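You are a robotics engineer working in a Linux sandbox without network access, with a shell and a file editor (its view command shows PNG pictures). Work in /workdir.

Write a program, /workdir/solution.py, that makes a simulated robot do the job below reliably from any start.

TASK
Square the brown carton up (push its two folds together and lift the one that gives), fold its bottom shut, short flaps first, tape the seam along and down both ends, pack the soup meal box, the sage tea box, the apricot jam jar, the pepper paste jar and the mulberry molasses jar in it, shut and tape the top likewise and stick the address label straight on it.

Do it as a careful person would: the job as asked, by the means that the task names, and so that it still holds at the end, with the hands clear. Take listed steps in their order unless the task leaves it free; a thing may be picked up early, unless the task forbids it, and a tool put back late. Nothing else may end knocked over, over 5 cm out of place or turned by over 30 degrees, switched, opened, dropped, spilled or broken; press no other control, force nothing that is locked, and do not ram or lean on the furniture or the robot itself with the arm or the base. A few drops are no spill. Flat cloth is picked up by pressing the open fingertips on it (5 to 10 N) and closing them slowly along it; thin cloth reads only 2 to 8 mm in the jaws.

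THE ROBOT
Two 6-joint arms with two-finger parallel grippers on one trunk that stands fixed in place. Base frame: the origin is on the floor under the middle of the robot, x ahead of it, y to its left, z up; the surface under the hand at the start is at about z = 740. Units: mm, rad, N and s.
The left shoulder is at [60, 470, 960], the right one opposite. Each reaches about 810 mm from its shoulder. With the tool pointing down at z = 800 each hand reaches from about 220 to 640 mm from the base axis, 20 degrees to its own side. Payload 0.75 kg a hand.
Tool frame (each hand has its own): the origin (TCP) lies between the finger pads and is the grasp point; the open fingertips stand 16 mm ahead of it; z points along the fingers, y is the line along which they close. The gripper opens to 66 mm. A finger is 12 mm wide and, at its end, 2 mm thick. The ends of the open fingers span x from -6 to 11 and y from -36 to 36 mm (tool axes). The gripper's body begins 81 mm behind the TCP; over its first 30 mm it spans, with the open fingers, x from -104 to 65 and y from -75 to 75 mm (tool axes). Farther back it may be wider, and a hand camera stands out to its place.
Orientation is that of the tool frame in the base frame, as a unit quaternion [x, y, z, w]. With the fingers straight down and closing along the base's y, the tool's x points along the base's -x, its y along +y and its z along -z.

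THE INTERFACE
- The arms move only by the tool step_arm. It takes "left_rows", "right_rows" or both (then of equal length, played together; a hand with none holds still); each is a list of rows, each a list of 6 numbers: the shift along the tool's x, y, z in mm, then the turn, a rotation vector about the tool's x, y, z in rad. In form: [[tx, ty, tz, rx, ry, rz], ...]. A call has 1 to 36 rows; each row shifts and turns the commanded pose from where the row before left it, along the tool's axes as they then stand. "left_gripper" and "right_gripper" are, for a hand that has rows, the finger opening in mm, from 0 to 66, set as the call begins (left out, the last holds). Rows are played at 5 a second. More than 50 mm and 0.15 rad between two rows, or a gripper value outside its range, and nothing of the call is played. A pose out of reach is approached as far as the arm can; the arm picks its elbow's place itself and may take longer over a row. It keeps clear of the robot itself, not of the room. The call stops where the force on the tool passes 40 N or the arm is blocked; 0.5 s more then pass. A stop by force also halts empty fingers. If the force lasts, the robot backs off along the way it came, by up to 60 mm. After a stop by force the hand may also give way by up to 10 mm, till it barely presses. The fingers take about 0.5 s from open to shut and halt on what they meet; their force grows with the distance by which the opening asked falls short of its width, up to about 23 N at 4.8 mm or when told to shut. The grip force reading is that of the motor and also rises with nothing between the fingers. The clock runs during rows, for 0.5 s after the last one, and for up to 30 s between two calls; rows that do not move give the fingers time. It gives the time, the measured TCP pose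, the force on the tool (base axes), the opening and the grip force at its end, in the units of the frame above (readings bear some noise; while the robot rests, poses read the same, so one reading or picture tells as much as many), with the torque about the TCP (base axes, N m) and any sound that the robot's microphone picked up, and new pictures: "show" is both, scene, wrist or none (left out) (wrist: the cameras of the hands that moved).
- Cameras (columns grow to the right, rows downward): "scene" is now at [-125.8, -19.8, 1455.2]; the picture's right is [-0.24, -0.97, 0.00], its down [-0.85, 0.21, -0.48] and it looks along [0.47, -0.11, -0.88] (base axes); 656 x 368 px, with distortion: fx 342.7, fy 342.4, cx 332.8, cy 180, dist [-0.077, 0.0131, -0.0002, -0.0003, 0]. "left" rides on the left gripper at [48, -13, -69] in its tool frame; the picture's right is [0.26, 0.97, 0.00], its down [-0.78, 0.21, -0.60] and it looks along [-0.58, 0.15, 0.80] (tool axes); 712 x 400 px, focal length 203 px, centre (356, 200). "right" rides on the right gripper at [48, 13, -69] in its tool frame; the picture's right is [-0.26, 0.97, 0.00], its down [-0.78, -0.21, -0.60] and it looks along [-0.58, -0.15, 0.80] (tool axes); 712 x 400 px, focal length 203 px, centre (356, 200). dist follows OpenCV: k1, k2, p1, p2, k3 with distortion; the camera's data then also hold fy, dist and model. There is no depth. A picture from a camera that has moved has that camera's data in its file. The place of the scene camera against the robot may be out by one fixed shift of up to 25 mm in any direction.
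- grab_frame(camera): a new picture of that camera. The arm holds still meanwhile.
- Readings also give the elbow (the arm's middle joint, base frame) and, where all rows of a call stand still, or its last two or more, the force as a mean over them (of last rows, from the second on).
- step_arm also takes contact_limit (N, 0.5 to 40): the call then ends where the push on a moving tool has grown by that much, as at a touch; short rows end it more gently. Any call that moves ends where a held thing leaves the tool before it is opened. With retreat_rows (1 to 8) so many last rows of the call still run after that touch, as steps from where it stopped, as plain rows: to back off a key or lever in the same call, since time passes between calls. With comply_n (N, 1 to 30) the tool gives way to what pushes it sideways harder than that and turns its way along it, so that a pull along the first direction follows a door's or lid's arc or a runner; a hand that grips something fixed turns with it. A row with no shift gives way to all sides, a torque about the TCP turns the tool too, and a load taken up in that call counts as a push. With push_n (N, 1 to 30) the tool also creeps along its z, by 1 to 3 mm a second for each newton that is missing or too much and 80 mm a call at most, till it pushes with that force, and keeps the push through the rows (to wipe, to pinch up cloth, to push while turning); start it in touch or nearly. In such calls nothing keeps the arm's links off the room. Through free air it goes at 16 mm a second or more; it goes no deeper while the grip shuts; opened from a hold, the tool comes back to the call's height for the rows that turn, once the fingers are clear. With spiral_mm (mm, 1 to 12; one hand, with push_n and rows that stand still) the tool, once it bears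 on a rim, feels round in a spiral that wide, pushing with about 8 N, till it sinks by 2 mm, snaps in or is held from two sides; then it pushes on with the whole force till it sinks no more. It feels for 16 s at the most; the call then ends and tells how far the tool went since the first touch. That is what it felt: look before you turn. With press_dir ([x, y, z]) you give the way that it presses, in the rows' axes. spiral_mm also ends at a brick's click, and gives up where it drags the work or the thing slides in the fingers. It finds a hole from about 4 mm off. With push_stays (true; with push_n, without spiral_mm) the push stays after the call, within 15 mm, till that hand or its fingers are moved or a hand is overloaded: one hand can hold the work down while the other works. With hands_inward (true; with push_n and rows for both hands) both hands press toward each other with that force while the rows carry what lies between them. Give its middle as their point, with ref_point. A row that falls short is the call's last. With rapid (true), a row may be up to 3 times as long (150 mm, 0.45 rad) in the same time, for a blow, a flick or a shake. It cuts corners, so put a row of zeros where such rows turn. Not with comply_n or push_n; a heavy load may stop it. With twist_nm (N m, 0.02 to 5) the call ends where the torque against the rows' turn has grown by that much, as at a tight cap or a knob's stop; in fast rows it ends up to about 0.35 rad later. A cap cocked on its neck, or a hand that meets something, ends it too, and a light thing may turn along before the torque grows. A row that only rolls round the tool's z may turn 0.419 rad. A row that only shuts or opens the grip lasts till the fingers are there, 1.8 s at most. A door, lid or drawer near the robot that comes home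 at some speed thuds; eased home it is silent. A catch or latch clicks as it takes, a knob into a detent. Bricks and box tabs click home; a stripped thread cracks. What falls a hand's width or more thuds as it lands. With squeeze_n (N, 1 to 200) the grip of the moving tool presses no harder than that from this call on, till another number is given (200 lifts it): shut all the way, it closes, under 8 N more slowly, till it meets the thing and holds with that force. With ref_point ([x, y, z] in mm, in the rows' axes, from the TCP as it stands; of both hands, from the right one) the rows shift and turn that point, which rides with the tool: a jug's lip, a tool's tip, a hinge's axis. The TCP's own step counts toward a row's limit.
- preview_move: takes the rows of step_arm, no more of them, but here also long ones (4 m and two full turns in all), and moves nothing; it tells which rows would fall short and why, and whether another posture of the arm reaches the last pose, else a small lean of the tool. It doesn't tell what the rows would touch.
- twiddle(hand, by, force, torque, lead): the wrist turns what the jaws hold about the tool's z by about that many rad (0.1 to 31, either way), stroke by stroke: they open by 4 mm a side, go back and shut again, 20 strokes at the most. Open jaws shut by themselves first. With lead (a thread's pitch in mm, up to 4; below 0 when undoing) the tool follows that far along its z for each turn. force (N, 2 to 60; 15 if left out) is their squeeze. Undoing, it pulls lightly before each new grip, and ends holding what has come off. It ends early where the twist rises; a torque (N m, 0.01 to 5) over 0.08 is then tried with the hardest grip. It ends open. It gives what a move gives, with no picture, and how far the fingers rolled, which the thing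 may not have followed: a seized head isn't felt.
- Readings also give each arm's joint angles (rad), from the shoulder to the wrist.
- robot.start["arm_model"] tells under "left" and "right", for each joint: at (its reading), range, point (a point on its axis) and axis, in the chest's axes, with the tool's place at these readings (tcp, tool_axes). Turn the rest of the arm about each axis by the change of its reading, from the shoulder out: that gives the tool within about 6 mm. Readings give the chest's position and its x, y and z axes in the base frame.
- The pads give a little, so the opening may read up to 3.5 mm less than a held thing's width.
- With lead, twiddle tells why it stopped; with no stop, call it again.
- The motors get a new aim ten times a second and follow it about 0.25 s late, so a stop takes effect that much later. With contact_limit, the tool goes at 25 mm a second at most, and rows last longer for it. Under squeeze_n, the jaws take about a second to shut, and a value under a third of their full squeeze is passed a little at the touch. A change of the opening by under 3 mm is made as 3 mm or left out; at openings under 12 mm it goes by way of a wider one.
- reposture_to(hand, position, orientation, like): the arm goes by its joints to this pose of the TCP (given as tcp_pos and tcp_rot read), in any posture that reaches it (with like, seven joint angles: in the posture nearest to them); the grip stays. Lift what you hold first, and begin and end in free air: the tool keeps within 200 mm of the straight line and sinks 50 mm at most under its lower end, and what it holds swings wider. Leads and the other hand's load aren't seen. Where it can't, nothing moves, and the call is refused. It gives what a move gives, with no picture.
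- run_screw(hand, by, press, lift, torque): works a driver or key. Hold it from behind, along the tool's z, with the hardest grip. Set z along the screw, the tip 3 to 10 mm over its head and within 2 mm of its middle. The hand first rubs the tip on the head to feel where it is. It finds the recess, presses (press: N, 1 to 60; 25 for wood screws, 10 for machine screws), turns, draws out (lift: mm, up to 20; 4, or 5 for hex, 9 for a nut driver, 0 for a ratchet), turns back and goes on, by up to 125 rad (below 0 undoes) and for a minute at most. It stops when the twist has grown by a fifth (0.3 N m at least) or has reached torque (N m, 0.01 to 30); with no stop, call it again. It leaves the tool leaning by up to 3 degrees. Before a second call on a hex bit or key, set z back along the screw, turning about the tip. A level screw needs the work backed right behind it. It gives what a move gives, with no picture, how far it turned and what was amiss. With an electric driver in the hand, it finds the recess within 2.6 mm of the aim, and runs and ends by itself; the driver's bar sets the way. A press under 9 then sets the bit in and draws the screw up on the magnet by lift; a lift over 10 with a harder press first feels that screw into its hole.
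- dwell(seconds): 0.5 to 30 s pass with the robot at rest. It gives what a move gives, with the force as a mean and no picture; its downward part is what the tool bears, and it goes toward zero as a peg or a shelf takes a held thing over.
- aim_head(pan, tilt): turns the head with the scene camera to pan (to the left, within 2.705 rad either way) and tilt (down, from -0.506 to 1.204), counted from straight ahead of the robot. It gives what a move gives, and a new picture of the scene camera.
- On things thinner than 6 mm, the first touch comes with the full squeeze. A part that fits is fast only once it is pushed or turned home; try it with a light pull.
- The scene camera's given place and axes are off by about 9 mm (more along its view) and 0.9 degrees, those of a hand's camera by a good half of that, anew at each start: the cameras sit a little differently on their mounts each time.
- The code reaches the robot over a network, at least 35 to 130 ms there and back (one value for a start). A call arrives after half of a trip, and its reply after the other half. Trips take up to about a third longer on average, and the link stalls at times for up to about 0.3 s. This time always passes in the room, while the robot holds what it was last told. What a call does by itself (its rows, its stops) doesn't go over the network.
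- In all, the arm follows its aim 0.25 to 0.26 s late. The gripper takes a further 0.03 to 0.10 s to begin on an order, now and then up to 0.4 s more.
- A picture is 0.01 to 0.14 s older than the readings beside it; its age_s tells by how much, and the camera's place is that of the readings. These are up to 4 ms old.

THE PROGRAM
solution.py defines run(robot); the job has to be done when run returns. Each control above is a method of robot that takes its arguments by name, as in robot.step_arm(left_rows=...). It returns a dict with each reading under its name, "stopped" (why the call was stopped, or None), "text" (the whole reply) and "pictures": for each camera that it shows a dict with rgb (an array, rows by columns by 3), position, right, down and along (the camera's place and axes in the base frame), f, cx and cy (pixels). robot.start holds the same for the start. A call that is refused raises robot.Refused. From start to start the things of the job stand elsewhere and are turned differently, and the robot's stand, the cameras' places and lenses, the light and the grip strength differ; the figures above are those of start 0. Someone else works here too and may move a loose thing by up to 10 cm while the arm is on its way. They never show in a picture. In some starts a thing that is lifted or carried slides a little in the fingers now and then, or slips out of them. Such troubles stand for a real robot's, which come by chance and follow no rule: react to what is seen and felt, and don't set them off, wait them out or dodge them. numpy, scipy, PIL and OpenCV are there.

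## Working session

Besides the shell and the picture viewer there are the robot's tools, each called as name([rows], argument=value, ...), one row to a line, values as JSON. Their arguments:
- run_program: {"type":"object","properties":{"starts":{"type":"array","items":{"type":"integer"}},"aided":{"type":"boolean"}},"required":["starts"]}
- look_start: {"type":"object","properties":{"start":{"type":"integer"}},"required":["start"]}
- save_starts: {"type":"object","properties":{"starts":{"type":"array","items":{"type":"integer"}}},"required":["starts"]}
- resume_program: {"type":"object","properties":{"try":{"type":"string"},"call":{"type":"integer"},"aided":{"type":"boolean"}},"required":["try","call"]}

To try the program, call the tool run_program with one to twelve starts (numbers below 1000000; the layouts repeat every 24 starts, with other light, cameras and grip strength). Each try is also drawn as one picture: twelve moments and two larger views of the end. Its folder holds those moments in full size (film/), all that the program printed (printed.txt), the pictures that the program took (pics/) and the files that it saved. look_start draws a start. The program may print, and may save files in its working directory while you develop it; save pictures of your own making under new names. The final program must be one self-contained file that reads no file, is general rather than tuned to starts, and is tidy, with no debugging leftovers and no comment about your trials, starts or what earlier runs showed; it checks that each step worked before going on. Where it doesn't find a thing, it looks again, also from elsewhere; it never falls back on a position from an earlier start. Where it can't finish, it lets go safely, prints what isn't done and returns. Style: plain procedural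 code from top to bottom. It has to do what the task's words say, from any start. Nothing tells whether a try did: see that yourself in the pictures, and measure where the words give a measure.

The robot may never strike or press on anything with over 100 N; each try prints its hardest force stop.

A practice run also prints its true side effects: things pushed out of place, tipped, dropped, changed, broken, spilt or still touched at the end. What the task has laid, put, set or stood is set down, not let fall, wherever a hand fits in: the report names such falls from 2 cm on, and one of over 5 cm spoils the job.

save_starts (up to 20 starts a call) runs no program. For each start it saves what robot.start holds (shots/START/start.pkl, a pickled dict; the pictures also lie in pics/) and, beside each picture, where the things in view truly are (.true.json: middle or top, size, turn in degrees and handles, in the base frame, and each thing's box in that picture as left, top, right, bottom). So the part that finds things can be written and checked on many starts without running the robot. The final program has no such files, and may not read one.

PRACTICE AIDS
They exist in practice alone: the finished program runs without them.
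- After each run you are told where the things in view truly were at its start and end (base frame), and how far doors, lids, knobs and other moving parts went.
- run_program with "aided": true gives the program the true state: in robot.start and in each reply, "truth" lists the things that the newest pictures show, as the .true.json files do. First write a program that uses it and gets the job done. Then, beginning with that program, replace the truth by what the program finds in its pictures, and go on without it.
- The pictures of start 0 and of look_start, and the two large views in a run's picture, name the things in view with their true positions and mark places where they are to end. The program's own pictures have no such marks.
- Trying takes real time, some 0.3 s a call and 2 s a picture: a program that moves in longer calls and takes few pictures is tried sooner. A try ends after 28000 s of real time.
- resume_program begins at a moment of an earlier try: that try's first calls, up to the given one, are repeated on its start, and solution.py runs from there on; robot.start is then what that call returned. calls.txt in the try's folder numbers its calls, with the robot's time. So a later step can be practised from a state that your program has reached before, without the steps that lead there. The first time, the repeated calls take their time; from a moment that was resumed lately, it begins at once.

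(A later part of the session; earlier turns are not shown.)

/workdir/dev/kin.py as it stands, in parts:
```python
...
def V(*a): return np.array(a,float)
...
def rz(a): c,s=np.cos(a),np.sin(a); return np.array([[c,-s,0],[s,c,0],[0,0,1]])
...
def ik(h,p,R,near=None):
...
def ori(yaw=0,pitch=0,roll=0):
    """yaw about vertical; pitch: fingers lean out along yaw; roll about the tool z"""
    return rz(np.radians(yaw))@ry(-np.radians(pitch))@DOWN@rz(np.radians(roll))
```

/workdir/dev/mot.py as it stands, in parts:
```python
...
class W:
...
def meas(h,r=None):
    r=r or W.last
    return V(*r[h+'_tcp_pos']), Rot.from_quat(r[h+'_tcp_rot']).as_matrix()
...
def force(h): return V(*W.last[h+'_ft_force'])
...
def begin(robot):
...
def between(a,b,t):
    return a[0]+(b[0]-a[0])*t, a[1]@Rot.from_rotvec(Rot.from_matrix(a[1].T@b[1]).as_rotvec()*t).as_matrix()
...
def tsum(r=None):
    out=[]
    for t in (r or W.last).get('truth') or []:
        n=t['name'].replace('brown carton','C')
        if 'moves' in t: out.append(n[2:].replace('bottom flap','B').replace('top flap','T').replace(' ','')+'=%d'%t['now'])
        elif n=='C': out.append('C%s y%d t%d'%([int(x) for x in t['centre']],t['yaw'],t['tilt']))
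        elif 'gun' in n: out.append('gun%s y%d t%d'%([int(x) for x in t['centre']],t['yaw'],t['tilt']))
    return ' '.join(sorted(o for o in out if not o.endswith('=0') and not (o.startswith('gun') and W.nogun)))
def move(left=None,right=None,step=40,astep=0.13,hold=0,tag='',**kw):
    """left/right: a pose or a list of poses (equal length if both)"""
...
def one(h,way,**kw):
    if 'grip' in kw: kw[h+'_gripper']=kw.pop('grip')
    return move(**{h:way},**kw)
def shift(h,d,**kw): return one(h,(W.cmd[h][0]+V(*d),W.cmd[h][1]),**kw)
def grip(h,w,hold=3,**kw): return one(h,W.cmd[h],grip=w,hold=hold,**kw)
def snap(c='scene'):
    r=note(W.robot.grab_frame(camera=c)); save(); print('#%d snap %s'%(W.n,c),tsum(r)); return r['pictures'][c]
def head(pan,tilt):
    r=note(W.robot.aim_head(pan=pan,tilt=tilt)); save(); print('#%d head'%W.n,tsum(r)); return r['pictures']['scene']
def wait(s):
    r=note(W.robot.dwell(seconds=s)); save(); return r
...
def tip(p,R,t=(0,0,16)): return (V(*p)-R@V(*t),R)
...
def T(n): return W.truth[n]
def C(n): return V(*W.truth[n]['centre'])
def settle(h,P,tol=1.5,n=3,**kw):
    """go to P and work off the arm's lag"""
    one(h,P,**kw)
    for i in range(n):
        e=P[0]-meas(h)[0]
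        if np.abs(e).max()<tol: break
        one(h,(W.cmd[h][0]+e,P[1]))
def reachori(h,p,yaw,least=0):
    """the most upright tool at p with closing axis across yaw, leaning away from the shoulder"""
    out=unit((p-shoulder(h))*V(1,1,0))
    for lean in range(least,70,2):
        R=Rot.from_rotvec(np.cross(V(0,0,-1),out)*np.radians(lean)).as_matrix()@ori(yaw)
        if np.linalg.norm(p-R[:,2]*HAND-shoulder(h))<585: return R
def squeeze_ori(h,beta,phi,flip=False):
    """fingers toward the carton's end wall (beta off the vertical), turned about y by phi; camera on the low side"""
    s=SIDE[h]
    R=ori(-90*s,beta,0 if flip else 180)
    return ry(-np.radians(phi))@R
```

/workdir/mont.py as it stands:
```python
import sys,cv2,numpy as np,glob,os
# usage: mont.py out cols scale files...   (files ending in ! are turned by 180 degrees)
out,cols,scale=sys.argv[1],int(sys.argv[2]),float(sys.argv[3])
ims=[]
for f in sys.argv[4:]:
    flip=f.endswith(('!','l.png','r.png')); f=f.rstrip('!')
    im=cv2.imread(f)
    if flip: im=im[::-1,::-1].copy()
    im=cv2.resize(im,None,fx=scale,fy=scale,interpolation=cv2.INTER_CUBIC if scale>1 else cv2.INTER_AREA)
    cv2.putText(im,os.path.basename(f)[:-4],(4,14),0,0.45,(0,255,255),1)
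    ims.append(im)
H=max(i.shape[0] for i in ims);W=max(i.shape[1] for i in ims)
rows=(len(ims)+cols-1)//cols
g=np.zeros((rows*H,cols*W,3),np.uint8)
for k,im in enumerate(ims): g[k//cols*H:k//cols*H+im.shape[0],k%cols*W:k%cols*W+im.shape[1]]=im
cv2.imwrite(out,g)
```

View /workdir/tmp/m.png

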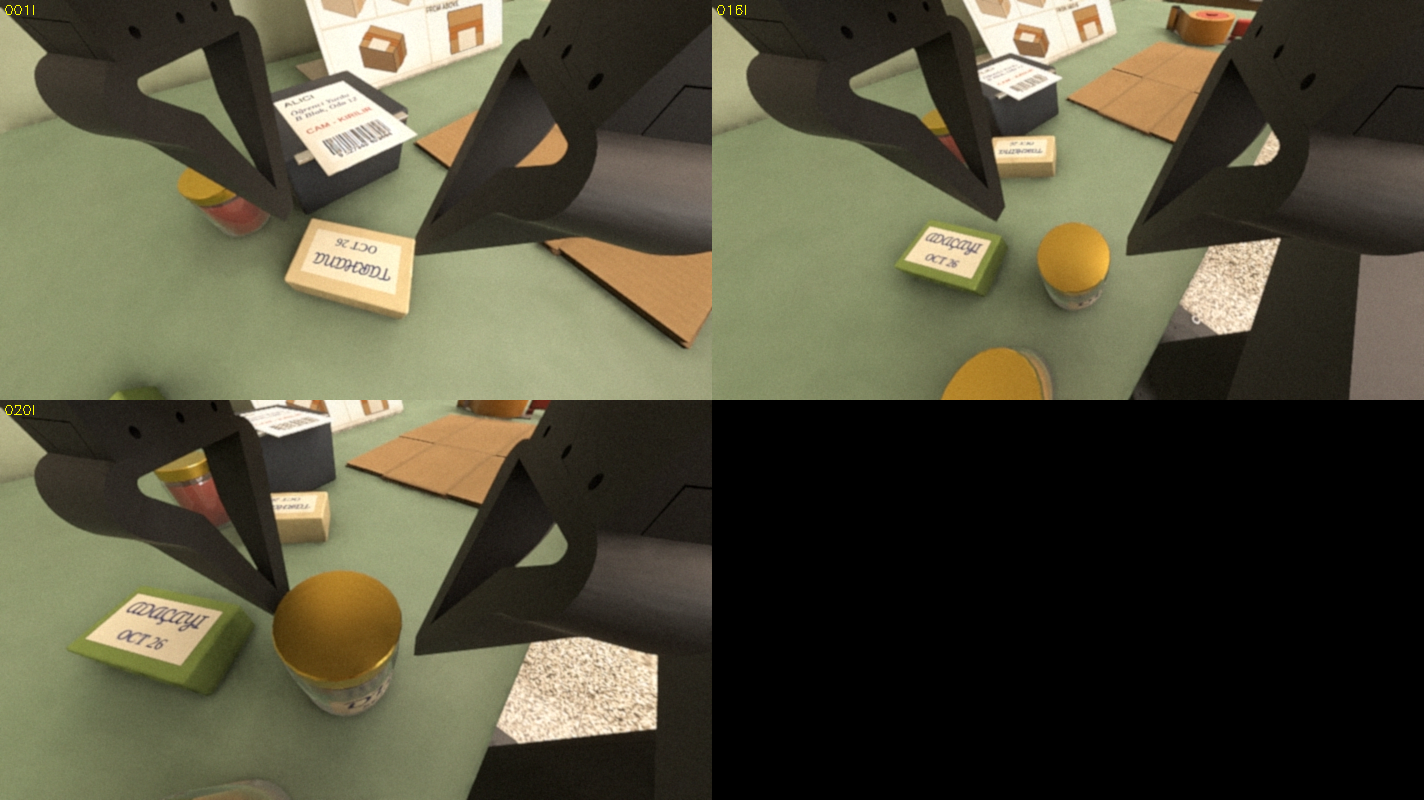

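```bash
cd /workdir; python3 - <<'E'
import re
s=open('dev/mot.py').read()
s=s.replace("R=ori(-90*s,beta,0 if flip else 180)","R=ori(-90*s,beta,180 if flip else 0)")
s+='''
def cframe():
    t=T('brown carton'); return V(*t['centre']),rz(np.radians(t['yaw']+90))
def turned(P,o,R): return o+R@(P[0]-o),R@P[1]
'''
open('dev/mot.py','w').write(s)
E
cat > solution.py <<'E'
import sys; sys.path.insert(0,'/workdir/dev')
from mot import *
def run(robot):
    begin(robot)
    c,Z=cframe(); c[2]=743.5
    def at(a,r,d,beta,phi=0):
        t=np.radians(a); u=V(0,-np.cos(t),np.sin(t)); n=V(0,np.sin(t),np.cos(t))
        return tip(c+Z@(V(0,-110,0)+u*r+n*(d-7)),Z@squeeze_ori('right',beta,phi))
    one('right',[at(45,142,15,0),at(55,135,5,15),at(70,130,3,35),at(85,125,3,50)],step=8,show='scene')
    for a in (100,110,120):
        one('right',at(a,125,3,50),step=5,show='scene')
    one('right',at(100,120,0,55),step=8,show='scene')
    one('right',at(90,110,0,55),step=8,show='scene')
    one('right',at(80,110,0,55),step=8,show='scene')
    one('right',at(80,110,-20,55),step=8,show='scene')
    shift('left',[0,25,25]); snap()
    wait(10); snap()
E
```

```text
(no output)
```

resume_program(try="014_start0", call=42, aided=true)

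```text
start 0: the program ran to its end; ended at 81 s after 12 calls; force stops 1, the hardest at 45 N; side effects: pc carton right bottom is still touched; pc carton right top is still touched; picture: runs/015_start0/film.png
truly, at the start (base frame, mm): brown carton middle [395.0, -225.0, 742.0], turned -90.0 degrees; soup meal box middle [424.0, 32.0, 754.0], turned -46.0 degrees; brown carton inside top [350.0, -225.0, 818.0], turned -90.0 degrees; sage tea box middle [385.0, 181.0, 753.0], turned 118.0 degrees; apricot jam jar middle [268.0, 204.0, 770.0], turned 156.0 degrees; pepper paste jar middle [531.0, 94.0, 770.0], turned 77.0 degrees; mulberry molasses jar middle [290.0, 120.0, 770.0], turned -90.0 degrees; address label middle [520.0, -15.0, 815.0], turned -90.0 degrees; brown carton left bottom flap middle [310.0, -190.0, 748.0], turned to 0.0 degrees (shut 90.0, open 0.0); brown carton left wall middle [395.0, -190.0, 748.0], turned to 2.0 degrees (shut 90.0, open 0.0); brown carton front bottom flap middle [306.0, -225.0, 742.0], turned to 0.0 degrees (shut 90.0, open 0.0); brown carton left top flap middle [480.0, -190.0, 748.0], turned to 0.0 degrees (shut 90.0, open 0.0); brown carton front top flap middle [484.0, -225.0, 742.0], turned to 0.0 degrees (shut 90.0, open 0.0); label feeder middle [546.0, -15.0, 777.0], turned -90.0 degrees; brown carton back bottom flap middle [306.0, -375.0, 751.0], turned to 0.0 degrees (shut 90.0, open 0.0); brown carton back wall middle [395.0, -375.0, 751.0], turned to 178.0 degrees (shut 90.0, open 0.0)
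truly, at the end (base frame, mm): brown carton middle [403.0, -213.0, 777.0], turned -96.0 degrees; soup meal box middle [444.0, 49.0, 754.0], turned -47.0 degrees; brown carton inside top [361.0, -185.0, 849.0], turned -96.0 degrees; sage tea box middle [385.0, 181.0, 753.0], turned 118.0 degrees; apricot jam jar middle [268.0, 204.0, 770.0], turned 156.0 degrees; pepper paste jar middle [531.0, 94.0, 770.0], turned 77.0 degrees; mulberry molasses jar middle [290.0, 315.0, 770.0], turned -90.0 degrees; address label middle [520.0, -15.0, 815.0], turned -90.0 degrees; brown carton right wall middle [388.0, -368.0, 868.0], turned to 29.5 degrees (shut 90.0, open 0.0); brown carton back wall middle [394.0, -312.0, 892.0], turned to 150.5 degrees (shut 90.0, open 0.0); brown carton right top flap middle [473.0, -376.0, 868.0], turned to 0.3 degrees (shut 90.0, open 0.0); brown carton right bottom flap middle [304.0, -359.0, 868.0], turned to -0.0 degrees (shut 90.0, open 0.0); brown carton left wall middle [409.0, -157.0, 801.0], turned to 29.5 degrees (shut 90.0, open 0.0); brown carton back top flap middle [482.0, -320.0, 891.0], turned to 0.0 degrees (shut 90.0, open 0.0); brown carton left bottom flap middle [324.0, -149.0, 801.0], turned to 0.0 degrees (shut 90.0, open 0.0); brown carton back bottom flap middle [305.0, -303.0, 892.0], turned to 0.0 degrees (shut 90.0, open 0.0)
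truly, parts that move: brown carton left bottom flap turns from 90 (shut) to 0 (open) degrees: 0 at the start, 0 to 0 on the way, 0 at the end; brown carton left wall turns from 90 (shut) to 0 (open) degrees: 2 at the start, 2 to 36.4 on the way, 29.5 at the end; brown carton front bottom flap turns from 90 (shut) to 0 (open) degrees: 0 at the start, 0 to 0.2 on the way, 0.1 at the end; brown carton left top flap turns from 90 (shut) to 0 (open) degrees: 0 at the start, 0 to 0 on the way, -0 at the end; brown carton front top flap turns from 90 (shut) to 0 (open) degrees: 0 at the start, 0 to 0 on the way, 0 at the end; brown carton back bottom flap turns from 90 (shut) to 0 (open) degrees: 0 at the start, 0 to 0 on the way, 0 at the end; brown carton back wall turns from 90 (shut) to 0 (open) degrees: 178 at the start, 143.6 to 178 on the way, 150.5 at the end; brown carton back top flap turns from 90 (shut) to 0 (open) degrees: 0 at the start, 0 to 0 on the way, 0 at the end
resumed from /workdir/runs/014_start0/st/0042.pkl
#43  r [ 400 -349  879] e[1 3 1] [1 0 0] F[ 1 -1  2] w66 C[406, -210, 785] y-95 t23 backwall=143 leftwall=36
#44  r [ 401 -318  879] e[0 1 1] [1 0 0] F[-2 -2  1] w66 C[405, -204, 799] y-95 t32 backwall=149 leftwall=30
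#45  r [ 410 -318  877] e[  8 -20   4] [ 0 -1 -3] F[ -5 -15   9] w66 C[406, -204, 800] y-94 t32 backwall=150 leftwall=30
#46  r [ 419 -321  874] e[ 15 -43  10] [ 0 -2 -4] F[ 0 -1  0] w66 stops so far: 1, the hardest at 45 N stopped in row 5 (right hand): the force on the tool passed its limit at 45 N (the readings are from after the stop); the commanded pose is now the measured one C[408, -204, 798] y-93 t31 backwall=148 leftwall=31
#47  r [ 402 -322  876] e[1 2 4] [0 0 0] F[1 0 2] w66 stops so far: 1, the hardest at 45 N C[405, -205, 798] y-95 t31 backwall=150 leftwall=29
#48  r [ 401 -341  868] e[2 3 5] [0 0 0] F[1 0 2] w66 stops so far: 1, the hardest at 45 N C[404, -209, 788] y-95 t25 backwall=150 leftwall=29
#49  r [ 397 -360  864] e[0 4 5] [0 0 0] F[-2  1  2] w66 stops so far: 1, the hardest at 45 N C[404, -211, 782] y-95 t22 backwall=150 leftwall=29
#50  r [ 393 -378  859] e[-3  5  2] [1 0 0] F[-5  2  2] w66 stops so far: 1, the hardest at 45 N C[403, -213, 777] y-96 t19 backwall=150 leftwall=29
#51  l [411 -66 775] e[23 12  0] [ 0 -1  2] F[ 6 -6 -4] w0 stops so far: 1, the hardest at 45 N 
#52 snap scene C[403, -213, 777] y-96 t19 backwall=150 leftwall=29
#54 snap scene C[403, -213, 777] y-96 t18 backwall=150 leftwall=29
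```

```bash
cd /workdir; ls runs/015_start0/film; python3 mont.py tmp/m.png 2 1 $(ls runs/015_start0/film/*.png | sed -n '7p;9p') runs/015_start0/im/043s.png runs/015_start0/im/045s.png
```

```text
00_0s.png
01_11s.png
02_23s.png
03_36s.png
04_47s.png
05_55s.png
06_61s.png
07_64s.png
08_67s.png
09_69s.png
10_80s.png
11_81s.png
```

View /workdir/tmp/m.png

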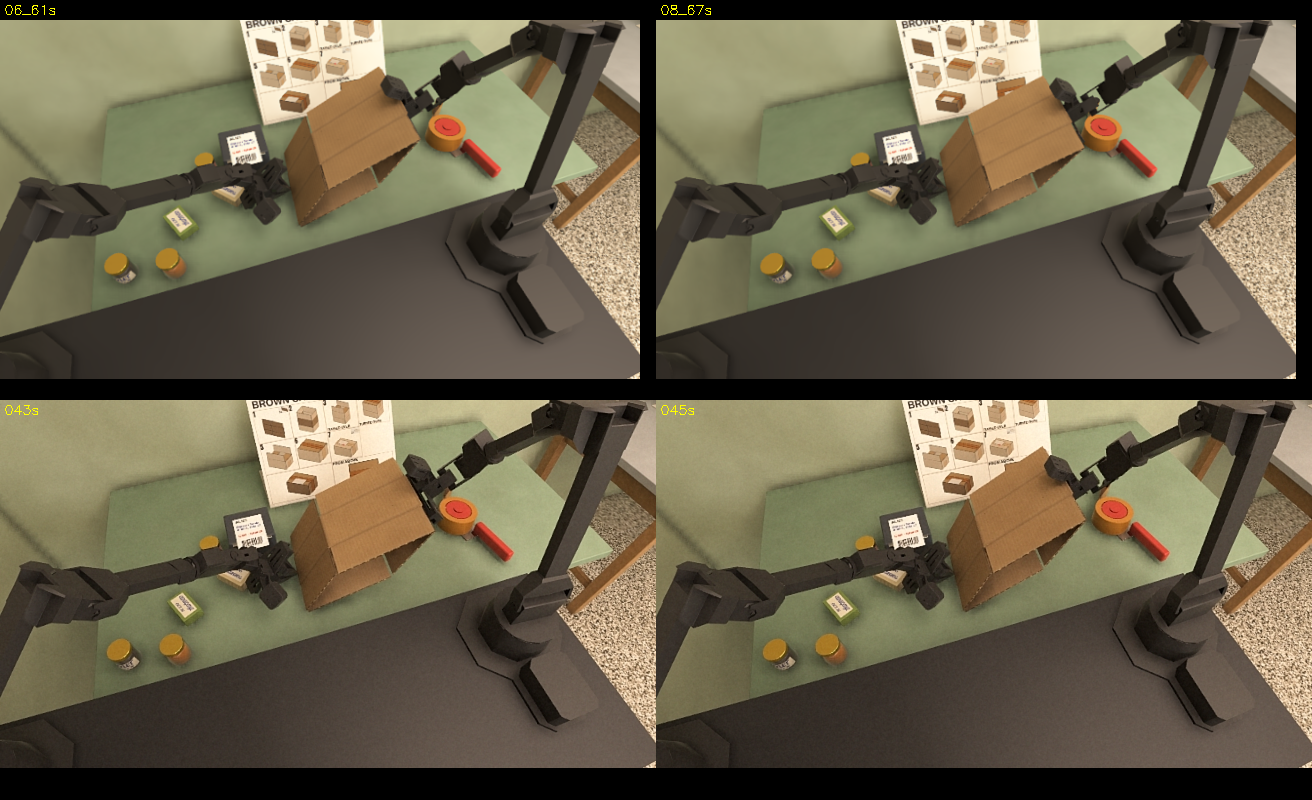

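```bash
cd /workdir; cat > solution.py <<'E'
import sys; sys.path.insert(0,'/workdir/dev')
from mot import *
def run(robot):
    begin(robot)
    c,Z=cframe(); c[2]=740
    RR=Z@ori(90,-10)
    def at(a,od,drop):
        t=np.radians(a)
        return tip(c+Z@V(0,-110-150*np.cos(t)-8+od,150*np.sin(t)-drop),RR)
    print(W.cmd['right'][0],at(35,30,0)[0])
    one('right',[at(50,15,3),at(65,8,8),at(80,5,13),at(90,3,16)],step=8,show='scene')
    for a,od,dr in ((100,3,18),(110,0,20),(120,-4,22),(128,-8,24)):
        one('right',at(a,od,dr),step=5,show='scene')
    for a in (110,95,80,65):
        one('right',at(a,-5,22),step=8,show='scene')
    shift('left',[0,25,25]); snap()
    wait(10); snap()
E
```

```text
(no output)
```

resume_program(try="014_start0", call=42, aided=true)

```text
start 0: the program ran to its end; ended at 84 s after 13 calls; force stops 2, the hardest at 41 N; side effects: pc carton right is still touched; pc carton back is still touched; picture: runs/016_start0/film.png
truly, at the start (base frame, mm): brown carton middle [395.0, -225.0, 742.0], turned -90.0 degrees; soup meal box middle [424.0, 32.0, 754.0], turned -46.0 degrees; brown carton inside top [350.0, -225.0, 818.0], turned -90.0 degrees; sage tea box middle [385.0, 181.0, 753.0], turned 118.0 degrees; apricot jam jar middle [268.0, 204.0, 770.0], turned 156.0 degrees; pepper paste jar middle [531.0, 94.0, 770.0], turned 77.0 degrees; mulberry molasses jar middle [290.0, 120.0, 770.0], turned -90.0 degrees; address label middle [520.0, -15.0, 815.0], turned -90.0 degrees; brown carton left bottom flap middle [310.0, -190.0, 748.0], turned to 0.0 degrees (shut 90.0, open 0.0); brown carton left wall middle [395.0, -190.0, 748.0], turned to 2.0 degrees (shut 90.0, open 0.0); brown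 carton front bottom flap middle [306.0, -225.0, 742.0], turned to 0.0 degrees (shut 90.0, open 0.0); brown carton left top flap middle [480.0, -190.0, 748.0], turned to 0.0 degrees (shut 90.0, open 0.0); brown carton front top flap middle [484.0, -225.0, 742.0], turned to 0.0 degrees (shut 90.0, open 0.0); label feeder middle [546.0, -15.0, 777.0], turned -90.0 degrees; brown carton back bottom flap middle [306.0, -375.0, 751.0], turned to 0.0 degrees (shut 90.0, open 0.0); brown carton back wall middle [395.0, -375.0, 751.0], turned to 178.0 degrees (shut 90.0, open 0.0)
truly, at the end (base frame, mm): brown carton middle [398.0, -387.0, 742.0], turned -94.0 degrees; soup meal box middle [444.0, 49.0, 754.0], turned -48.0 degrees; brown carton inside top [354.0, -384.0, 818.0], turned -94.0 degrees; sage tea box middle [385.0, 181.0, 753.0], turned 118.0 degrees; apricot jam jar middle [268.0, 204.0, 770.0], turned 156.0 degrees; pepper paste jar middle [531.0, 94.0, 770.0], turned 77.0 degrees; mulberry molasses jar middle [290.0, 315.0, 770.0], turned -90.0 degrees; address label middle [520.0, -15.0, 815.0], turned -90.0 degrees; brown carton right wall middle [395.0, -445.0, 798.0], turned to 134.8 degrees (shut 90.0, open 0.0); brown carton back wall middle [405.0, -281.0, 852.0], turned to 45.2 degrees (shut 90.0, open 0.0); brown carton right bottom flap middle [310.0, -440.0, 798.0], turned to -0.0 degrees (shut 90.0, open 0.0); brown carton right top flap middle [479.0, -451.0, 798.0], turned to 0.3 degrees (shut 90.0, open 0.0); brown carton back bottom flap middle [316.0, -276.0, 852.0], turned to 0.0 degrees (shut 90.0, open 0.0); brown carton back top flap middle [494.0, -287.0, 852.0], turned to 0.0 degrees (shut 90.0, open 0.0); brown carton front bottom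 flap middle [310.0, -382.0, 742.0], turned to 1.2 degrees (shut 90.0, open 0.0); label feeder middle [546.0, -15.0, 777.0], turned -90.0 degrees
truly, parts that move: brown carton left bottom flap turns from 90 (shut) to 0 (open) degrees: 0 at the start, 0 to 0 on the way, -0 at the end; brown carton left wall turns from 90 (shut) to 0 (open) degrees: 2 at the start, 2 to 135 on the way, 134.8 at the end; brown carton front bottom flap turns from 90 (shut) to 0 (open) degrees: 0 at the start, 0 to 1.2 on the way, 1.2 at the end; brown carton left top flap turns from 90 (shut) to 0 (open) degrees: 0 at the start, 0 to 0 on the way, -0 at the end; brown carton front top flap turns from 90 (shut) to 0 (open) degrees: 0 at the start, 0 to 0 on the way, 0 at the end; brown carton back bottom flap turns from 90 (shut) to 0 (open) degrees: 0 at the start, 0 to 0 on the way, 0 at the end; brown carton back wall turns from 90 (shut) to 0 (open) degrees: 178 at the start, 45 to 178 on the way, 45.2 at the end; brown carton right wall turns from 90 (shut) to 0 (open) degrees: 36.4 at the start, 36.4 to 135 on the way, 134.8 at the end
resumed from /workdir/runs/014_start0/st/0042.pkl
[ 395.  -422.1  843.8] [ 393.5 -422.6  841.8]
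#43  r [ 402 -333  901] e[ 2 -6 11] [ 1 -1  0] F[-9 -8 21] w66 C[409, -217, 743] y-94 t1 backwall=88 leftwall=91 rightwall=91
#44  r [ 408 -331  901] e[  6 -30  15] [-1  0 -1] F[-14 -22  26] w66 C[412, -221, 743] y-93 t1 backwall=84 leftwall=95 rightwall=95
#45  r [ 404 -298  880] e[  0 -19   4] [-1  1  0] F[-10 -15   9] w66 C[408, -278, 756] y-93 t7 backwall=45 leftwall=135 rightwall=135
#46  r [ 409 -298  881] e[  4 -39  17] [-3  1  0] F[1 1 4] w66 stops so far: 1, the hardest at 41 N stopped in row 5 (right hand): the force on the tool passed its limit at 41 N (the readings are from after the stop); the commanded pose is now the measured one C[413, -277, 756] y-92 t8 backwall=45 leftwall=135 rightwall=135
#47  r [ 411 -297  881] e[  5 -51  31] [-3  1 -1] F[4 2 3] w66 stops so far: 2, the hardest at 41 N stopped in row 9 (right hand): the force on the tool passed its limit at 40 N (the readings are from after the stop); the commanded pose is now the measured one C[415, -276, 756] y-92 t8 backwall=45 leftwall=135 rightwall=135
#48  r [ 410 -297  881] e[  7 -13   7] [-1 -1  0] F[ 5 -4  9] w66 stops so far: 2, the hardest at 41 N C[415, -276, 756] y-92 t8 backwall=45 leftwall=135 rightwall=135
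#49  r [ 401 -319  883] e[ 0  3 -1] [0 0 0] F[5 4 2] w66 stops so far: 2, the hardest at 41 N C[406, -296, 742] y-94 t0 backwall=53 leftwall=126 rightwall=126
#50  r [ 399 -355  881] e[ 1  6 -1] [0 0 0] F[5 5 2] w66 stops so far: 2, the hardest at 41 N C[404, -335, 742] y-94 t0 backwall=52 leftwall=127 rightwall=127
#51  r [ 394 -392  869] e[-1  6 -1] [1 0 0] F[5 4 1] w66 stops so far: 2, the hardest at 41 N C[399, -386, 742] y-94 t0 backwall=45 frontB=1 leftwall=134 rightwall=134
#52  l [414 -63 773] e[26 15 -2] [0 1 4] F[ 5 -7 -4] w0 stops so far: 2, the hardest at 41 N 
#53 snap scene C[399, -386, 742] y-94 t0 backwall=45 frontB=1 rightwall=134
#55 snap scene C[398, -387, 742] y-94 t0 backwall=45 frontB=1 rightwall=134
```

```bash
cd /workdir; cat > solution.py <<'E'
import sys; sys.path.insert(0,'/workdir/dev')
from mot import *
def run(robot):
    begin(robot)
    c,Z=cframe(); c[2]=740
    RR=Z@ori(90,-10)
    def at(a,od,drop):
        t=np.radians(a)
        return tip(c+Z@V(0,-110-150*np.cos(t)-8+od,150*np.sin(t)-drop),RR)
    one('right',[at(50,12,2),at(65,4,5),at(78,0,8)],step=8,show='scene')
    shift('left',[-10,30,25]); shift('left',[-20,80,60],show='scene')
    for a,od,dr in ((90,0,13),(100,0,16),(110,0,19),(118,0,22)):
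        one('right',at(a,od,dr),step=5,show='scene')
    for a in (105,90,75):
        one('right',at(a,-5,18),step=8,show='scene')
    shift('right',[0,-40,30],show='scene')
    wait(10); snap()
E
```

```text
(no output)
```

resume_program(try="014_start0", call=42, aided=true)

```text
start 0: the program ran to its end; ended at 84 s after 13 calls; force stops 2, the hardest at 40 N; side effects: none; picture: runs/017_start0/film.png
truly, at the start (base frame, mm): brown carton middle [395.0, -225.0, 742.0], turned -90.0 degrees; soup meal box middle [424.0, 32.0, 754.0], turned -46.0 degrees; brown carton inside top [350.0, -225.0, 818.0], turned -90.0 degrees; sage tea box middle [385.0, 181.0, 753.0], turned 118.0 degrees; apricot jam jar middle [268.0, 204.0, 770.0], turned 156.0 degrees; pepper paste jar middle [531.0, 94.0, 770.0], turned 77.0 degrees; mulberry molasses jar middle [290.0, 120.0, 770.0], turned -90.0 degrees; address label middle [520.0, -15.0, 815.0], turned -90.0 degrees; brown carton left bottom flap middle [310.0, -190.0, 748.0], turned to 0.0 degrees (shut 90.0, open 0.0); brown carton left wall middle [395.0, -190.0, 748.0], turned to 2.0 degrees (shut 90.0, open 0.0); brown carton front bottom flap middle [306.0, -225.0, 742.0], turned to 0.0 degrees (shut 90.0, open 0.0); brown carton left top flap middle [480.0, -190.0, 748.0], turned to 0.0 degrees (shut 90.0, open 0.0); brown carton front top flap middle [484.0, -225.0, 742.0], turned to 0.0 degrees (shut 90.0, open 0.0); label feeder middle [546.0, -15.0, 777.0], turned -90.0 degrees; brown carton back bottom flap middle [306.0, -375.0, 751.0], turned to 0.0 degrees (shut 90.0, open 0.0); brown carton back wall middle [395.0, -375.0, 751.0], turned to 178.0 degrees (shut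 90.0, open 0.0)
truly, at the end (base frame, mm): brown carton middle [400.0, -179.0, 742.0], turned -93.0 degrees; soup meal box middle [444.0, 49.0, 754.0], turned -47.0 degrees; brown carton inside top [355.0, -177.0, 818.0], turned -93.0 degrees; sage tea box middle [385.0, 181.0, 753.0], turned 118.0 degrees; apricot jam jar middle [268.0, 204.0, 770.0], turned 156.0 degrees; pepper paste jar middle [531.0, 94.0, 770.0], turned 77.0 degrees; mulberry molasses jar middle [290.0, 315.0, 770.0], turned -90.0 degrees; address label middle [520.0, -15.0, 815.0], turned -90.0 degrees; brown carton left wall middle [403.0, -124.0, 795.0], turned to 42.1 degrees (shut 90.0, open 0.0); brown carton left bottom flap middle [318.0, -119.0, 795.0], turned to 1.4 degrees (shut 90.0, open 0.0); brown carton right wall middle [390.0, -346.0, 793.0], turned to 42.1 degrees (shut 90.0, open 0.0); brown carton back wall middle [393.0, -290.0, 846.0], turned to 137.9 degrees (shut 90.0, open 0.0); brown carton left top flap middle [488.0, -130.0, 795.0], turned to 1.5 degrees (shut 90.0, open 0.0); brown carton front bottom flap middle [311.0, -174.0, 742.0], turned to 0.2 degrees (shut 90.0, open 0.0); brown carton right top flap middle [474.0, -351.0, 793.0], turned to 0.3 degrees (shut 90.0, open 0.0); brown carton back top flap middle [482.0, -296.0, 846.0], turned to 0.0 degrees (shut 90.0, open 0.0)
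truly, parts that move: brown carton left bottom flap turns from 90 (shut) to 0 (open) degrees: 0 at the start, 0 to 1.4 on the way, 1.4 at the end; brown carton left wall turns from 90 (shut) to 0 (open) degrees: 2 at the start, 2 to 94.9 on the way, 42.1 at the end; brown carton front bottom flap turns from 90 (shut) to 0 (open) degrees: 0 at the start, 0 to 0.2 on the way, 0.2 at the end; brown carton left top flap turns from 90 (shut) to 0 (open) degrees: 0 at the start, 0 to 12.7 on the way, 1.5 at the end; brown carton front top flap turns from 90 (shut) to 0 (open) degrees: 0 at the start, 0 to 0 on the way, 0 at the end; brown carton back bottom flap turns from 90 (shut) to 0 (open) degrees: 0 at the start, 0 to 0 on the way, 0 at the end; brown carton back wall turns from 90 (shut) to 0 (open) degrees: 178 at the start, 85.1 to 178 on the way, 137.9 at the end; brown carton right wall turns from 90 (shut) to 0 (open) degrees: 36.4 at the start, 36.4 to 94.9 on the way, 42.1 at the end
resumed from /workdir/runs/014_start0/st/0042.pkl
#43  r [ 398 -371  899] e[  0 -10   4] [0 0 0] F[-8 -8 10] w66 C[408, -217, 743] y-94 t0 backwall=104 leftwall=76 rightwall=76
#44  l [382 -68 760] e[  4   5 -14] [1 1 0] F[ 5 -6 -6] w0 
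   !! reach left -0.08
#45  l [370 -49 786] e[ 12 -56 -48] [1 1 0] F[ 5 -7 -5] w0 left hand out of reach, approached as far as the arm can: row 2 (row 2: joint 6 at its end (1 is at the shoulder); short by 34.0 mm and 0.017 rad) C[394, -183, 743] y-91 t1 backwall=115 leftT=3 leftwall=64 rightwall=64
#46  r [ 399 -341  899] e[ -1 -11   7] [0 0 0] F[-11 -10  18] w66 C[395, -181, 742] y-90 t0 backwall=106 leftT=6 leftwall=73 rightwall=73
#47  r [ 401 -304  901] e[-1 -1 14] [ 1 -1  1] F[-8 -5 21] w66 C[395, -181, 742] y-91 t0 backwall=90 leftT=7 leftwall=89 rightwall=89
#48  r [ 403 -293  901] e[  0 -14  23] [0 0 0] F[2 1 4] w66 stops so far: 1, the hardest at 40 N stopped in row 6 (right hand): the force on the tool passed its limit at 40 N (the readings are from after the stop); the commanded pose is now the measured one C[398, -181, 742] y-91 t0 backwall=86 leftT=11 leftwall=93 rightwall=93
#49  r [ 406 -290  901] e[  1 -30  35] [ 0 -1  0] F[2 2 3] w66 stops so far: 2, the hardest at 40 N stopped in row 8 (right hand): the force on the tool passed its limit at 40 N (the readings are from after the stop); the commanded pose is now the measured one C[402, -182, 742] y-92 t0 backwall=85 leftB=1 leftT=12 leftwall=94 rightwall=94
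#50  r [ 406 -292  902] e[ 4  4 19] [ 1 -2  0] F[ 0  2 26] w66 stops so far: 2, the hardest at 40 N C[402, -182, 742] y-92 t0 backwall=85 leftB=1 leftT=11 leftwall=94 rightwall=94
#51  r [ 404 -338  897] e[ 4 -3  9] [ 0 -1  0] F[ 5 -1 12] w66 stops so far: 2, the hardest at 40 N C[402, -182, 742] y-92 t0 backwall=103 leftB=1 leftT=3 leftwall=76 rightwall=76
#52  r [ 396 -372  880] e[ 0  1 -2] [0 1 0] F[ 5  2 -1] w66 stops so far: 2, the hardest at 40 N C[400, -179, 742] y-93 t0 backwall=119 leftB=1 leftT=2 leftwall=60 rightwall=60
#53  r [ 397 -412  910] e[ 0  1 -2] [0 0 0] F[ 6  1 -1] w66 stops so far: 2, the hardest at 40 N C[400, -179, 742] y-93 t0 backwall=137 leftB=1 leftT=1 leftwall=42 rightwall=42
#55 snap scene C[400, -179, 742] y-93 t0 backwall=137 leftB=1 leftT=1 leftwall=42 rightwall=42
```

```bash
cd /workdir; cat > dev/job.py <<'E'
from mot import *
def shiftgood(n,to,z):
    c=C(n); p=V(c[0],c[1],z)
    yaw=-60 if 'jar' in n else (T(n)['yaw']+90+150)%180-150
    R=reachori('left',p+V(0,0,60),yaw)
    settle('left',(p+V(0,0,70),R),grip=66,n=1)
    shift('left',[0,0,-70],step=20)
    grip('left',0,hold=4)
    shift('left',[0,0,90],step=25)
    q=V(*to,z+2)
    one('left',[(q+V(0,0,90),R),(q+V(0,0,20),R)])
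    one('left',(q-V(0,0,3),R),step=8)
    grip('left',66)
    shift('left',[0,0,100])
def drag(to):
    c,Z=cframe(); R=ori(90,0); p=c+Z@V(0,-60,0); d=V(*to,c[2])-c
    one('right',[tip([*p[:2],900],R),tip([*p[:2],770],R)],grip=66)
    one('right',tip([*p[:2],742],R),step=6)
    shift('right',d,step=12)
    shift('right',[0,0,100],show='scene')
def open_first(rollL=-90,pitchL=50,lean=-10,od=30):
    c,Z=cframe(); c[2]=740
    RL=Z@ori(-90,pitchL,rollL); RR=Z@ori(90,lean)
    L=c+Z@V(0,110,0); Rr=c+Z@V(0,-260,0)
    move(left=tip(L+V(0,30,110),RL),right=tip(Rr+V(0,-20,110),RR),left_gripper=0)
    move(left=tip(L+V(0,17,25),RL),right=tip(Rr+V(0,-16,25),RR))
    move(left=tip(L+V(0,15,-2),RL),right=tip(Rr+V(0,-16,2),RR),step=5,show='both')
    shift('left',[0,-22,0],step=4)
    one('right',tip(Rr+V(0,od,2),RR),step=5,show='scene')
    p0=W.cmd['right'][0]
    for a in (12,20,27,35):
        t=np.radians(a)
        one('right',(p0+V(0,150*(1-np.cos(t))*0.5,150*np.sin(t)),RR),step=8,show='both')
E
cat > solution.py <<'E'
import sys; sys.path.insert(0,'/workdir/dev')
from job import *
def run(robot):
    begin(robot); W.verbose=False
    shiftgood('soup meal box',(400,330),760)
    shiftgood('mulberry molasses jar',(290,310),785)
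    one('left',(V(330,150,950),ori(-70,20)))
    W.verbose=True
    head(-0.2,0.98)
    drag((340,-180))
    open_first()
E
python3 - <<'E'
import sys; sys.path.insert(0,'/workdir/dev')
from mot import *
for roll in (90,-90):
  for yaw in (-90,-80):
    for pitch in (40,50,60):
        q=V(0.918, 0.356, 1.164, 0.002, 1.646, 0.913); a=(V(330,150,950),ori(-70,20)); q=ik('left',*a,near=q)
        for b in (tip([340,-40,850],ori(yaw,pitch,roll)),tip([340,-70,740],ori(yaw,pitch,roll))):
            for t in np.linspace(0,1,30): q=ik('left',*between(a,b,t),near=q)
            a=b
        print(roll,yaw,pitch,np.degrees(q).round())
E
```

```text
90 -90 40 [  55.   50.   83.   60.   25. -176.]
90 -90 50 [ 53.  51.  88.  95.  27. 149.]
90 -90 60 [ 52.  53.  91. 116.  37. 127.]
90 -80 40 [  58.   48.   86.   62.   16. -168.]
90 -80 50 [ 56.  49.  92. 115.  20. 138.]
90 -80 60 [ 55.  51.  96. -43. -32. -65.]
-90 -90 40 [55. 50. 83. 60. 25.  4.]
-90 -90 50 [ 53.  51.  88.  95.  27. -31.]
-90 -90 60 [ 52.  53.  91. 116.  37. -53.]
-90 -80 40 [58. 48. 86. 62. 16. 12.]
-90 -80 50 [ 56.  49.  92. 115.  20. -42.]
-90 -80 60 [ 55.  51.  96. 137.  32. -65.]
```

run_program(starts=[0], aided=true)

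```text
start 0: the program ran to its end; ended at 57 s after 33 calls; force stops 0; side effects: pc label is still touched; pc carton is still touched; pc carton back is still touched; picture: runs/018_start0/film.png
truly, at the start (base frame, mm): brown carton middle [395.0, -225.0, 742.0], turned -90.0 degrees; soup meal box middle [424.0, 32.0, 754.0], turned -46.0 degrees; brown carton inside top [350.0, -225.0, 818.0], turned -90.0 degrees; sage tea box middle [385.0, 181.0, 753.0], turned 118.0 degrees; apricot jam jar middle [268.0, 204.0, 770.0], turned 156.0 degrees; pepper paste jar middle [531.0, 94.0, 770.0], turned 77.0 degrees; mulberry molasses jar middle [290.0, 120.0, 770.0], turned -90.0 degrees; address label middle [520.0, -15.0, 815.0], turned -90.0 degrees; brown carton left bottom flap middle [310.0, -190.0, 748.0], turned to 0.0 degrees (shut 90.0, open 0.0); brown carton left wall middle [395.0, -190.0, 748.0], turned to 2.0 degrees (shut 90.0, open 0.0); brown carton front bottom flap middle [306.0, -225.0, 742.0], turned to 0.0 degrees (shut 90.0, open 0.0); brown carton left top flap middle [480.0, -190.0, 748.0], turned to 0.0 degrees (shut 90.0, open 0.0); brown carton front top flap middle [484.0, -225.0, 742.0], turned to 0.0 degrees (shut 90.0, open 0.0); label feeder middle [546.0, -15.0, 777.0], turned -90.0 degrees; brown carton back bottom flap middle [306.0, -375.0, 751.0], turned to 0.0 degrees (shut 90.0, open 0.0); brown carton back wall middle [395.0, -375.0, 751.0], turned to 178.0 degrees (shut 90.0, open 0.0)
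truly, at the end (base frame, mm): brown carton middle [355.0, -183.0, 768.0], turned -95.0 degrees; soup meal box middle [447.0, 18.0, 754.0], turned -44.0 degrees; brown carton inside top [311.0, -164.0, 844.0], turned -95.0 degrees; sage tea box middle [385.0, 181.0, 753.0], turned 118.0 degrees; apricot jam jar middle [268.0, 204.0, 770.0], turned 156.0 degrees; pepper paste jar middle [531.0, 94.0, 770.0], turned 77.0 degrees; mulberry molasses jar middle [289.0, 311.0, 770.0], turned -91.0 degrees; address label middle [522.0, -15.0, 814.0], turned -90.0 degrees; brown carton right wall middle [340.0, -363.0, 808.0], turned to 2.0 degrees (shut 90.0, open 0.0); brown carton left wall middle [357.0, -147.0, 768.0], turned to 2.0 degrees (shut 90.0, open 0.0); brown carton right top flap middle [424.0, -370.0, 808.0], turned to 0.5 degrees (shut 90.0, open 0.0); brown carton back wall middle [343.0, -327.0, 807.0], turned to 178.0 degrees (shut 90.0, open 0.0); brown carton left bottom flap middle [273.0, -140.0, 768.0], turned to 0.0 degrees (shut 90.0, open 0.0); brown carton left top flap middle [442.0, -154.0, 768.0], turned to -0.1 degrees (shut 90.0, open 0.0); brown carton right bottom flap middle [255.0, -356.0, 808.0], turned to 0.0 degrees (shut 90.0, open 0.0); brown carton back top flap middle [431.0, -334.0, 807.0], turned to -0.1 degrees (shut 90.0, open 0.0)
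truly, parts that move: brown carton left bottom flap turns from 90 (shut) to 0 (open) degrees: 0 at the start, 0 to 0 on the way, 0 at the end; brown carton left wall turns from 90 (shut) to 0 (open) degrees: 2 at the start, 2 to 2 on the way, 2 at the end; brown carton front bottom flap turns from 90 (shut) to 0 (open) degrees: 0 at the start, 0 to 0.2 on the way, 0.2 at the end; brown carton left top flap turns from 90 (shut) to 0 (open) degrees: 0 at the start, -0.1 to 0 on the way, -0.1 at the end; brown carton front top flap turns from 90 (shut) to 0 (open) degrees: 0 at the start, 0 to 0 on the way, 0 at the end; brown carton back bottom flap turns from 90 (shut) to 0 (open) degrees: 0 at the start, 0 to 0 on the way, 0 at the end; brown carton back wall turns from 90 (shut) to 0 (open) degrees: 178 at the start, 178 to 178 on the way, 178 at the end; brown carton back top flap turns from 90 (shut) to 0 (open) degrees: 0 at the start, -0.1 to 0 on the way, -0.1 at the end
#20 head C[395, -225, 742] y-90 t0 backwall=178 leftwall=2
#21  r [ 397 -281  791] e[2 4 5] [ 1 -1  0] F[2 0 2] w66 
#22  r [ 398 -280  769] e[ 3  5 11] [ 1 -1  0] F[-6 -4 23] w66 
#23  r [ 358 -240  770] e[18  0 12] [ 1 -2 -1] F[ 7 -2 16] w65 
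#24  r [ 336 -244  852] e[-4 -4 -6] [-1  1  0] F[ 0 -1 -3] w66 C[349, -184, 742] y-91 t0 backwall=178 leftwall=2
#25  l [349 -28 859] e[-2  4 -1] [1 0 0] F[-5  7  3] w0 r [ 345 -455  865] e[ 0  6 -1] [1 0 0] F[ 4  1 -2] w66 
#26  l [353 -40 774] e[ 2  4 -1] [0 0 0] F[-3  4  3] w0 r [ 349 -453  785] e[5 4 4] [1 0 0] F[ 2 -1  3] w66 
#27  l [356 -45 755] e[5 2 7] [0 0 0] F[-5  6  7] w0 r [ 348 -452  760] e[3 5 2] [1 0 0] F[1 0 2] w66 C[349, -184, 742] y-91 t0 backwall=178 leftwall=2 rightwall=2
#28  l [367 -61 756] e[16  8  7] [0 0 1] F[-3 10  9] w0 
#29  r [ 340 -449  759] e[ -4 -38   1] [-1  2 -3] F[ -6 -33   8] w66 C[354, -185, 744] y-95 t1 backwall=178 leftwall=2 rightwall=2
#30  r [ 337 -447  783] e[ -7 -38  -6] [-2  3 -4] F[ -3 -28  -3] w66 C[353, -185, 751] y-95 t3 backwall=178 leftwall=2 rightwall=2
#31  r [ 338 -445  803] e[ -6 -38  -6] [-2  2 -4] F[ -2 -28  -2] w66 C[353, -184, 757] y-95 t6 backwall=178 leftwall=2 rightwall=2
#32  r [ 340 -442  821] e[ -5 -39  -5] [-2  2 -4] F[ -1 -27  -1] w66 C[354, -184, 763] y-95 t8 backwall=178 leftwall=2 rightwall=2
#33  r [ 342 -438  840] e[ -2 -40  -3] [-3  2 -4] F[ -2 -27   1] w66 C[355, -183, 768] y-95 t11 backwall=178 leftwall=2 rightwall=2
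```

```bash
cd /workdir; head -3 runs/018_start0/printed.txt | cut -c1-100; ./m 018 2 1 027l 027r 033r 033s
```

```text
#20 head C[395, -225, 742] y-90 t0 backwall=178 leftwall=2
#21  r [ 397 -281  791] e[2 4 5] [ 1 -1  0] F[2 0 2] w66 
#22  r [ 398 -280  769] e[ 3  5 11] [ 1 -1  0] F[-6 -4 23] w66 
```

View /workdir/tmp/m.png

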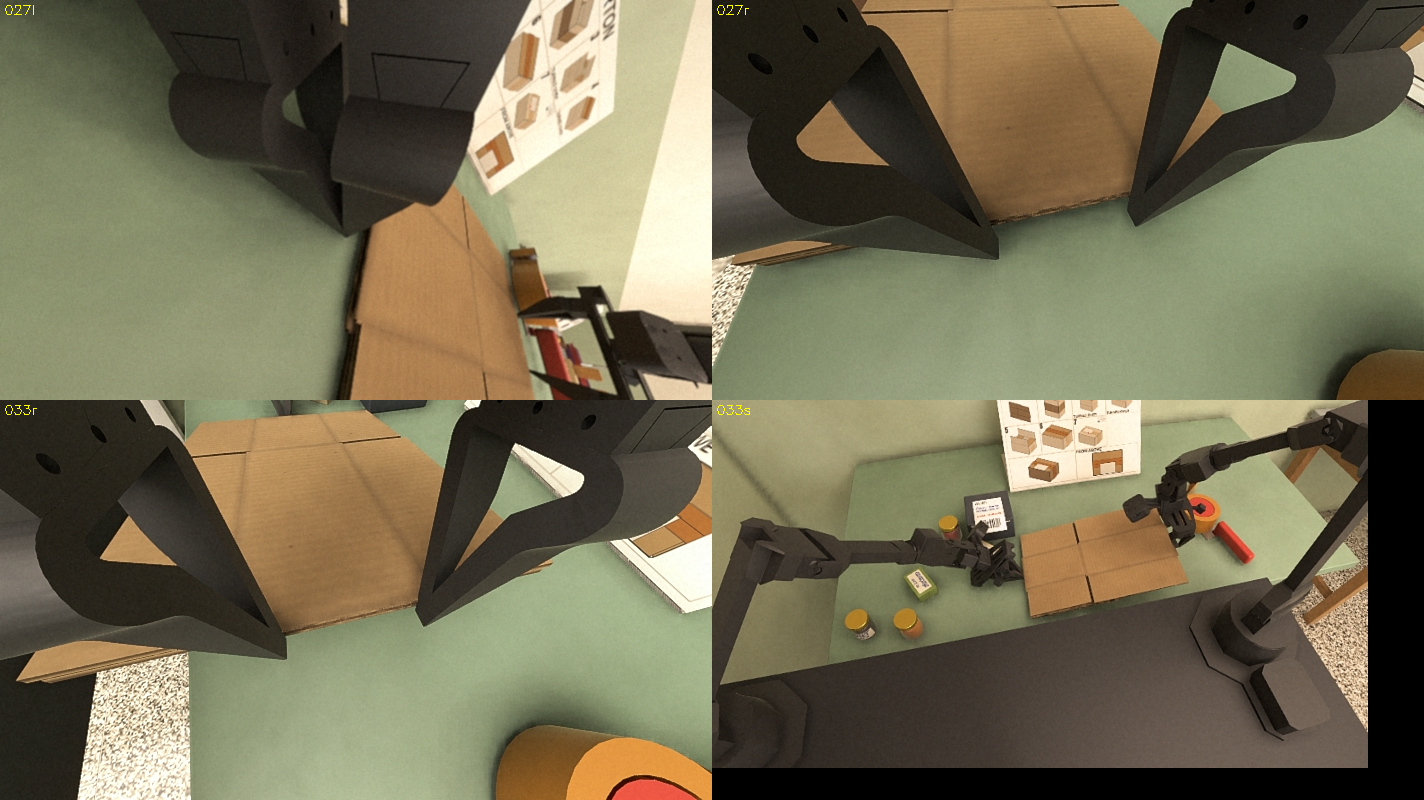

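```bash
cd /workdir; cat >> dev/job.py <<'E'
def theta():
    for t in W.last['truth']:
        if t['name'] in('brown carton left wall','brown carton right wall'): return t['now']
    for t in W.last['truth']:
        if t['name']=='brown carton back wall': return 180-t['now']
def trial(name,RL,gl,RR,gr,lift=20,zr=1,zl=-3,dx=0):
    v=W.verbose; W.verbose=False
    c,Z=cframe(); c[2]=740
    RL=Z@RL; RR=Z@RR
    L=c+Z@V(dx,110,0); Rr=c+Z@V(0,-260,0)
    move(left=tip(L+V(0,25,60),RL),right=tip(Rr+V(0,-20,60),RR),left_gripper=gl,right_gripper=gr)
    move(left=[tip(L+V(0,14,20),RL),tip(L+V(0,12,zl),RL)],right=[tip(Rr+V(0,-16,20),RR),tip(Rr+V(0,-16,zr),RR)],step=6)
    move(left=tip(L+V(0,-14,zl),RL),right=tip(Rr+V(0,10,zr),RR),step=5)
    z0=(meas('left')[0][2],meas('right')[0][2])
    shift('right',[0,0,lift+6],step=6,show='scene'); out=[]
    for i in range(4):
        out.append('%.0fN:%.0f/t%d'%(-force('right')[1],theta(),T('brown carton')['tilt']))
        if theta()>3.5 or i==3 or -force('right')[1]>29: break
        move(left=(W.cmd['left'][0]+V(0,-7,0),RL),right=(W.cmd['right'][0]+V(0,9,0),RR),step=4,show='scene')
    print(name,'z %.1f %.1f'%z0,*out)
    move(left=tip(L+V(0,-10,zl),RL),right=tip(Rr+V(0,6,lift),RR),step=8)
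    one('right',tip(Rr+V(0,6,zr),RR),step=8)
    move(left=[tip(L+V(0,20,5),RL),tip(L+V(0,25,60),RL)],right=[tip(Rr+V(0,-20,5),RR),tip(Rr+V(0,-20,60),RR)],step=15,show='scene')
    W.verbose=v
E
cat > solution.py <<'E'
import sys; sys.path.insert(0,'/workdir/dev')
from job import *
def run(robot):
    begin(robot)
    for pl in (25,35,45):
        for lr in (-10,5):
            trial('L%d R%d'%(pl,lr),ori(-90,pl,-90),0,ori(90,lr),66,dx=-25)
    trial('L35 R-10 high',ori(-90,35,-90),0,ori(90,-10),66,lift=50,dx=-25)
    print(tsum())
E
```

```text
(no output)
```

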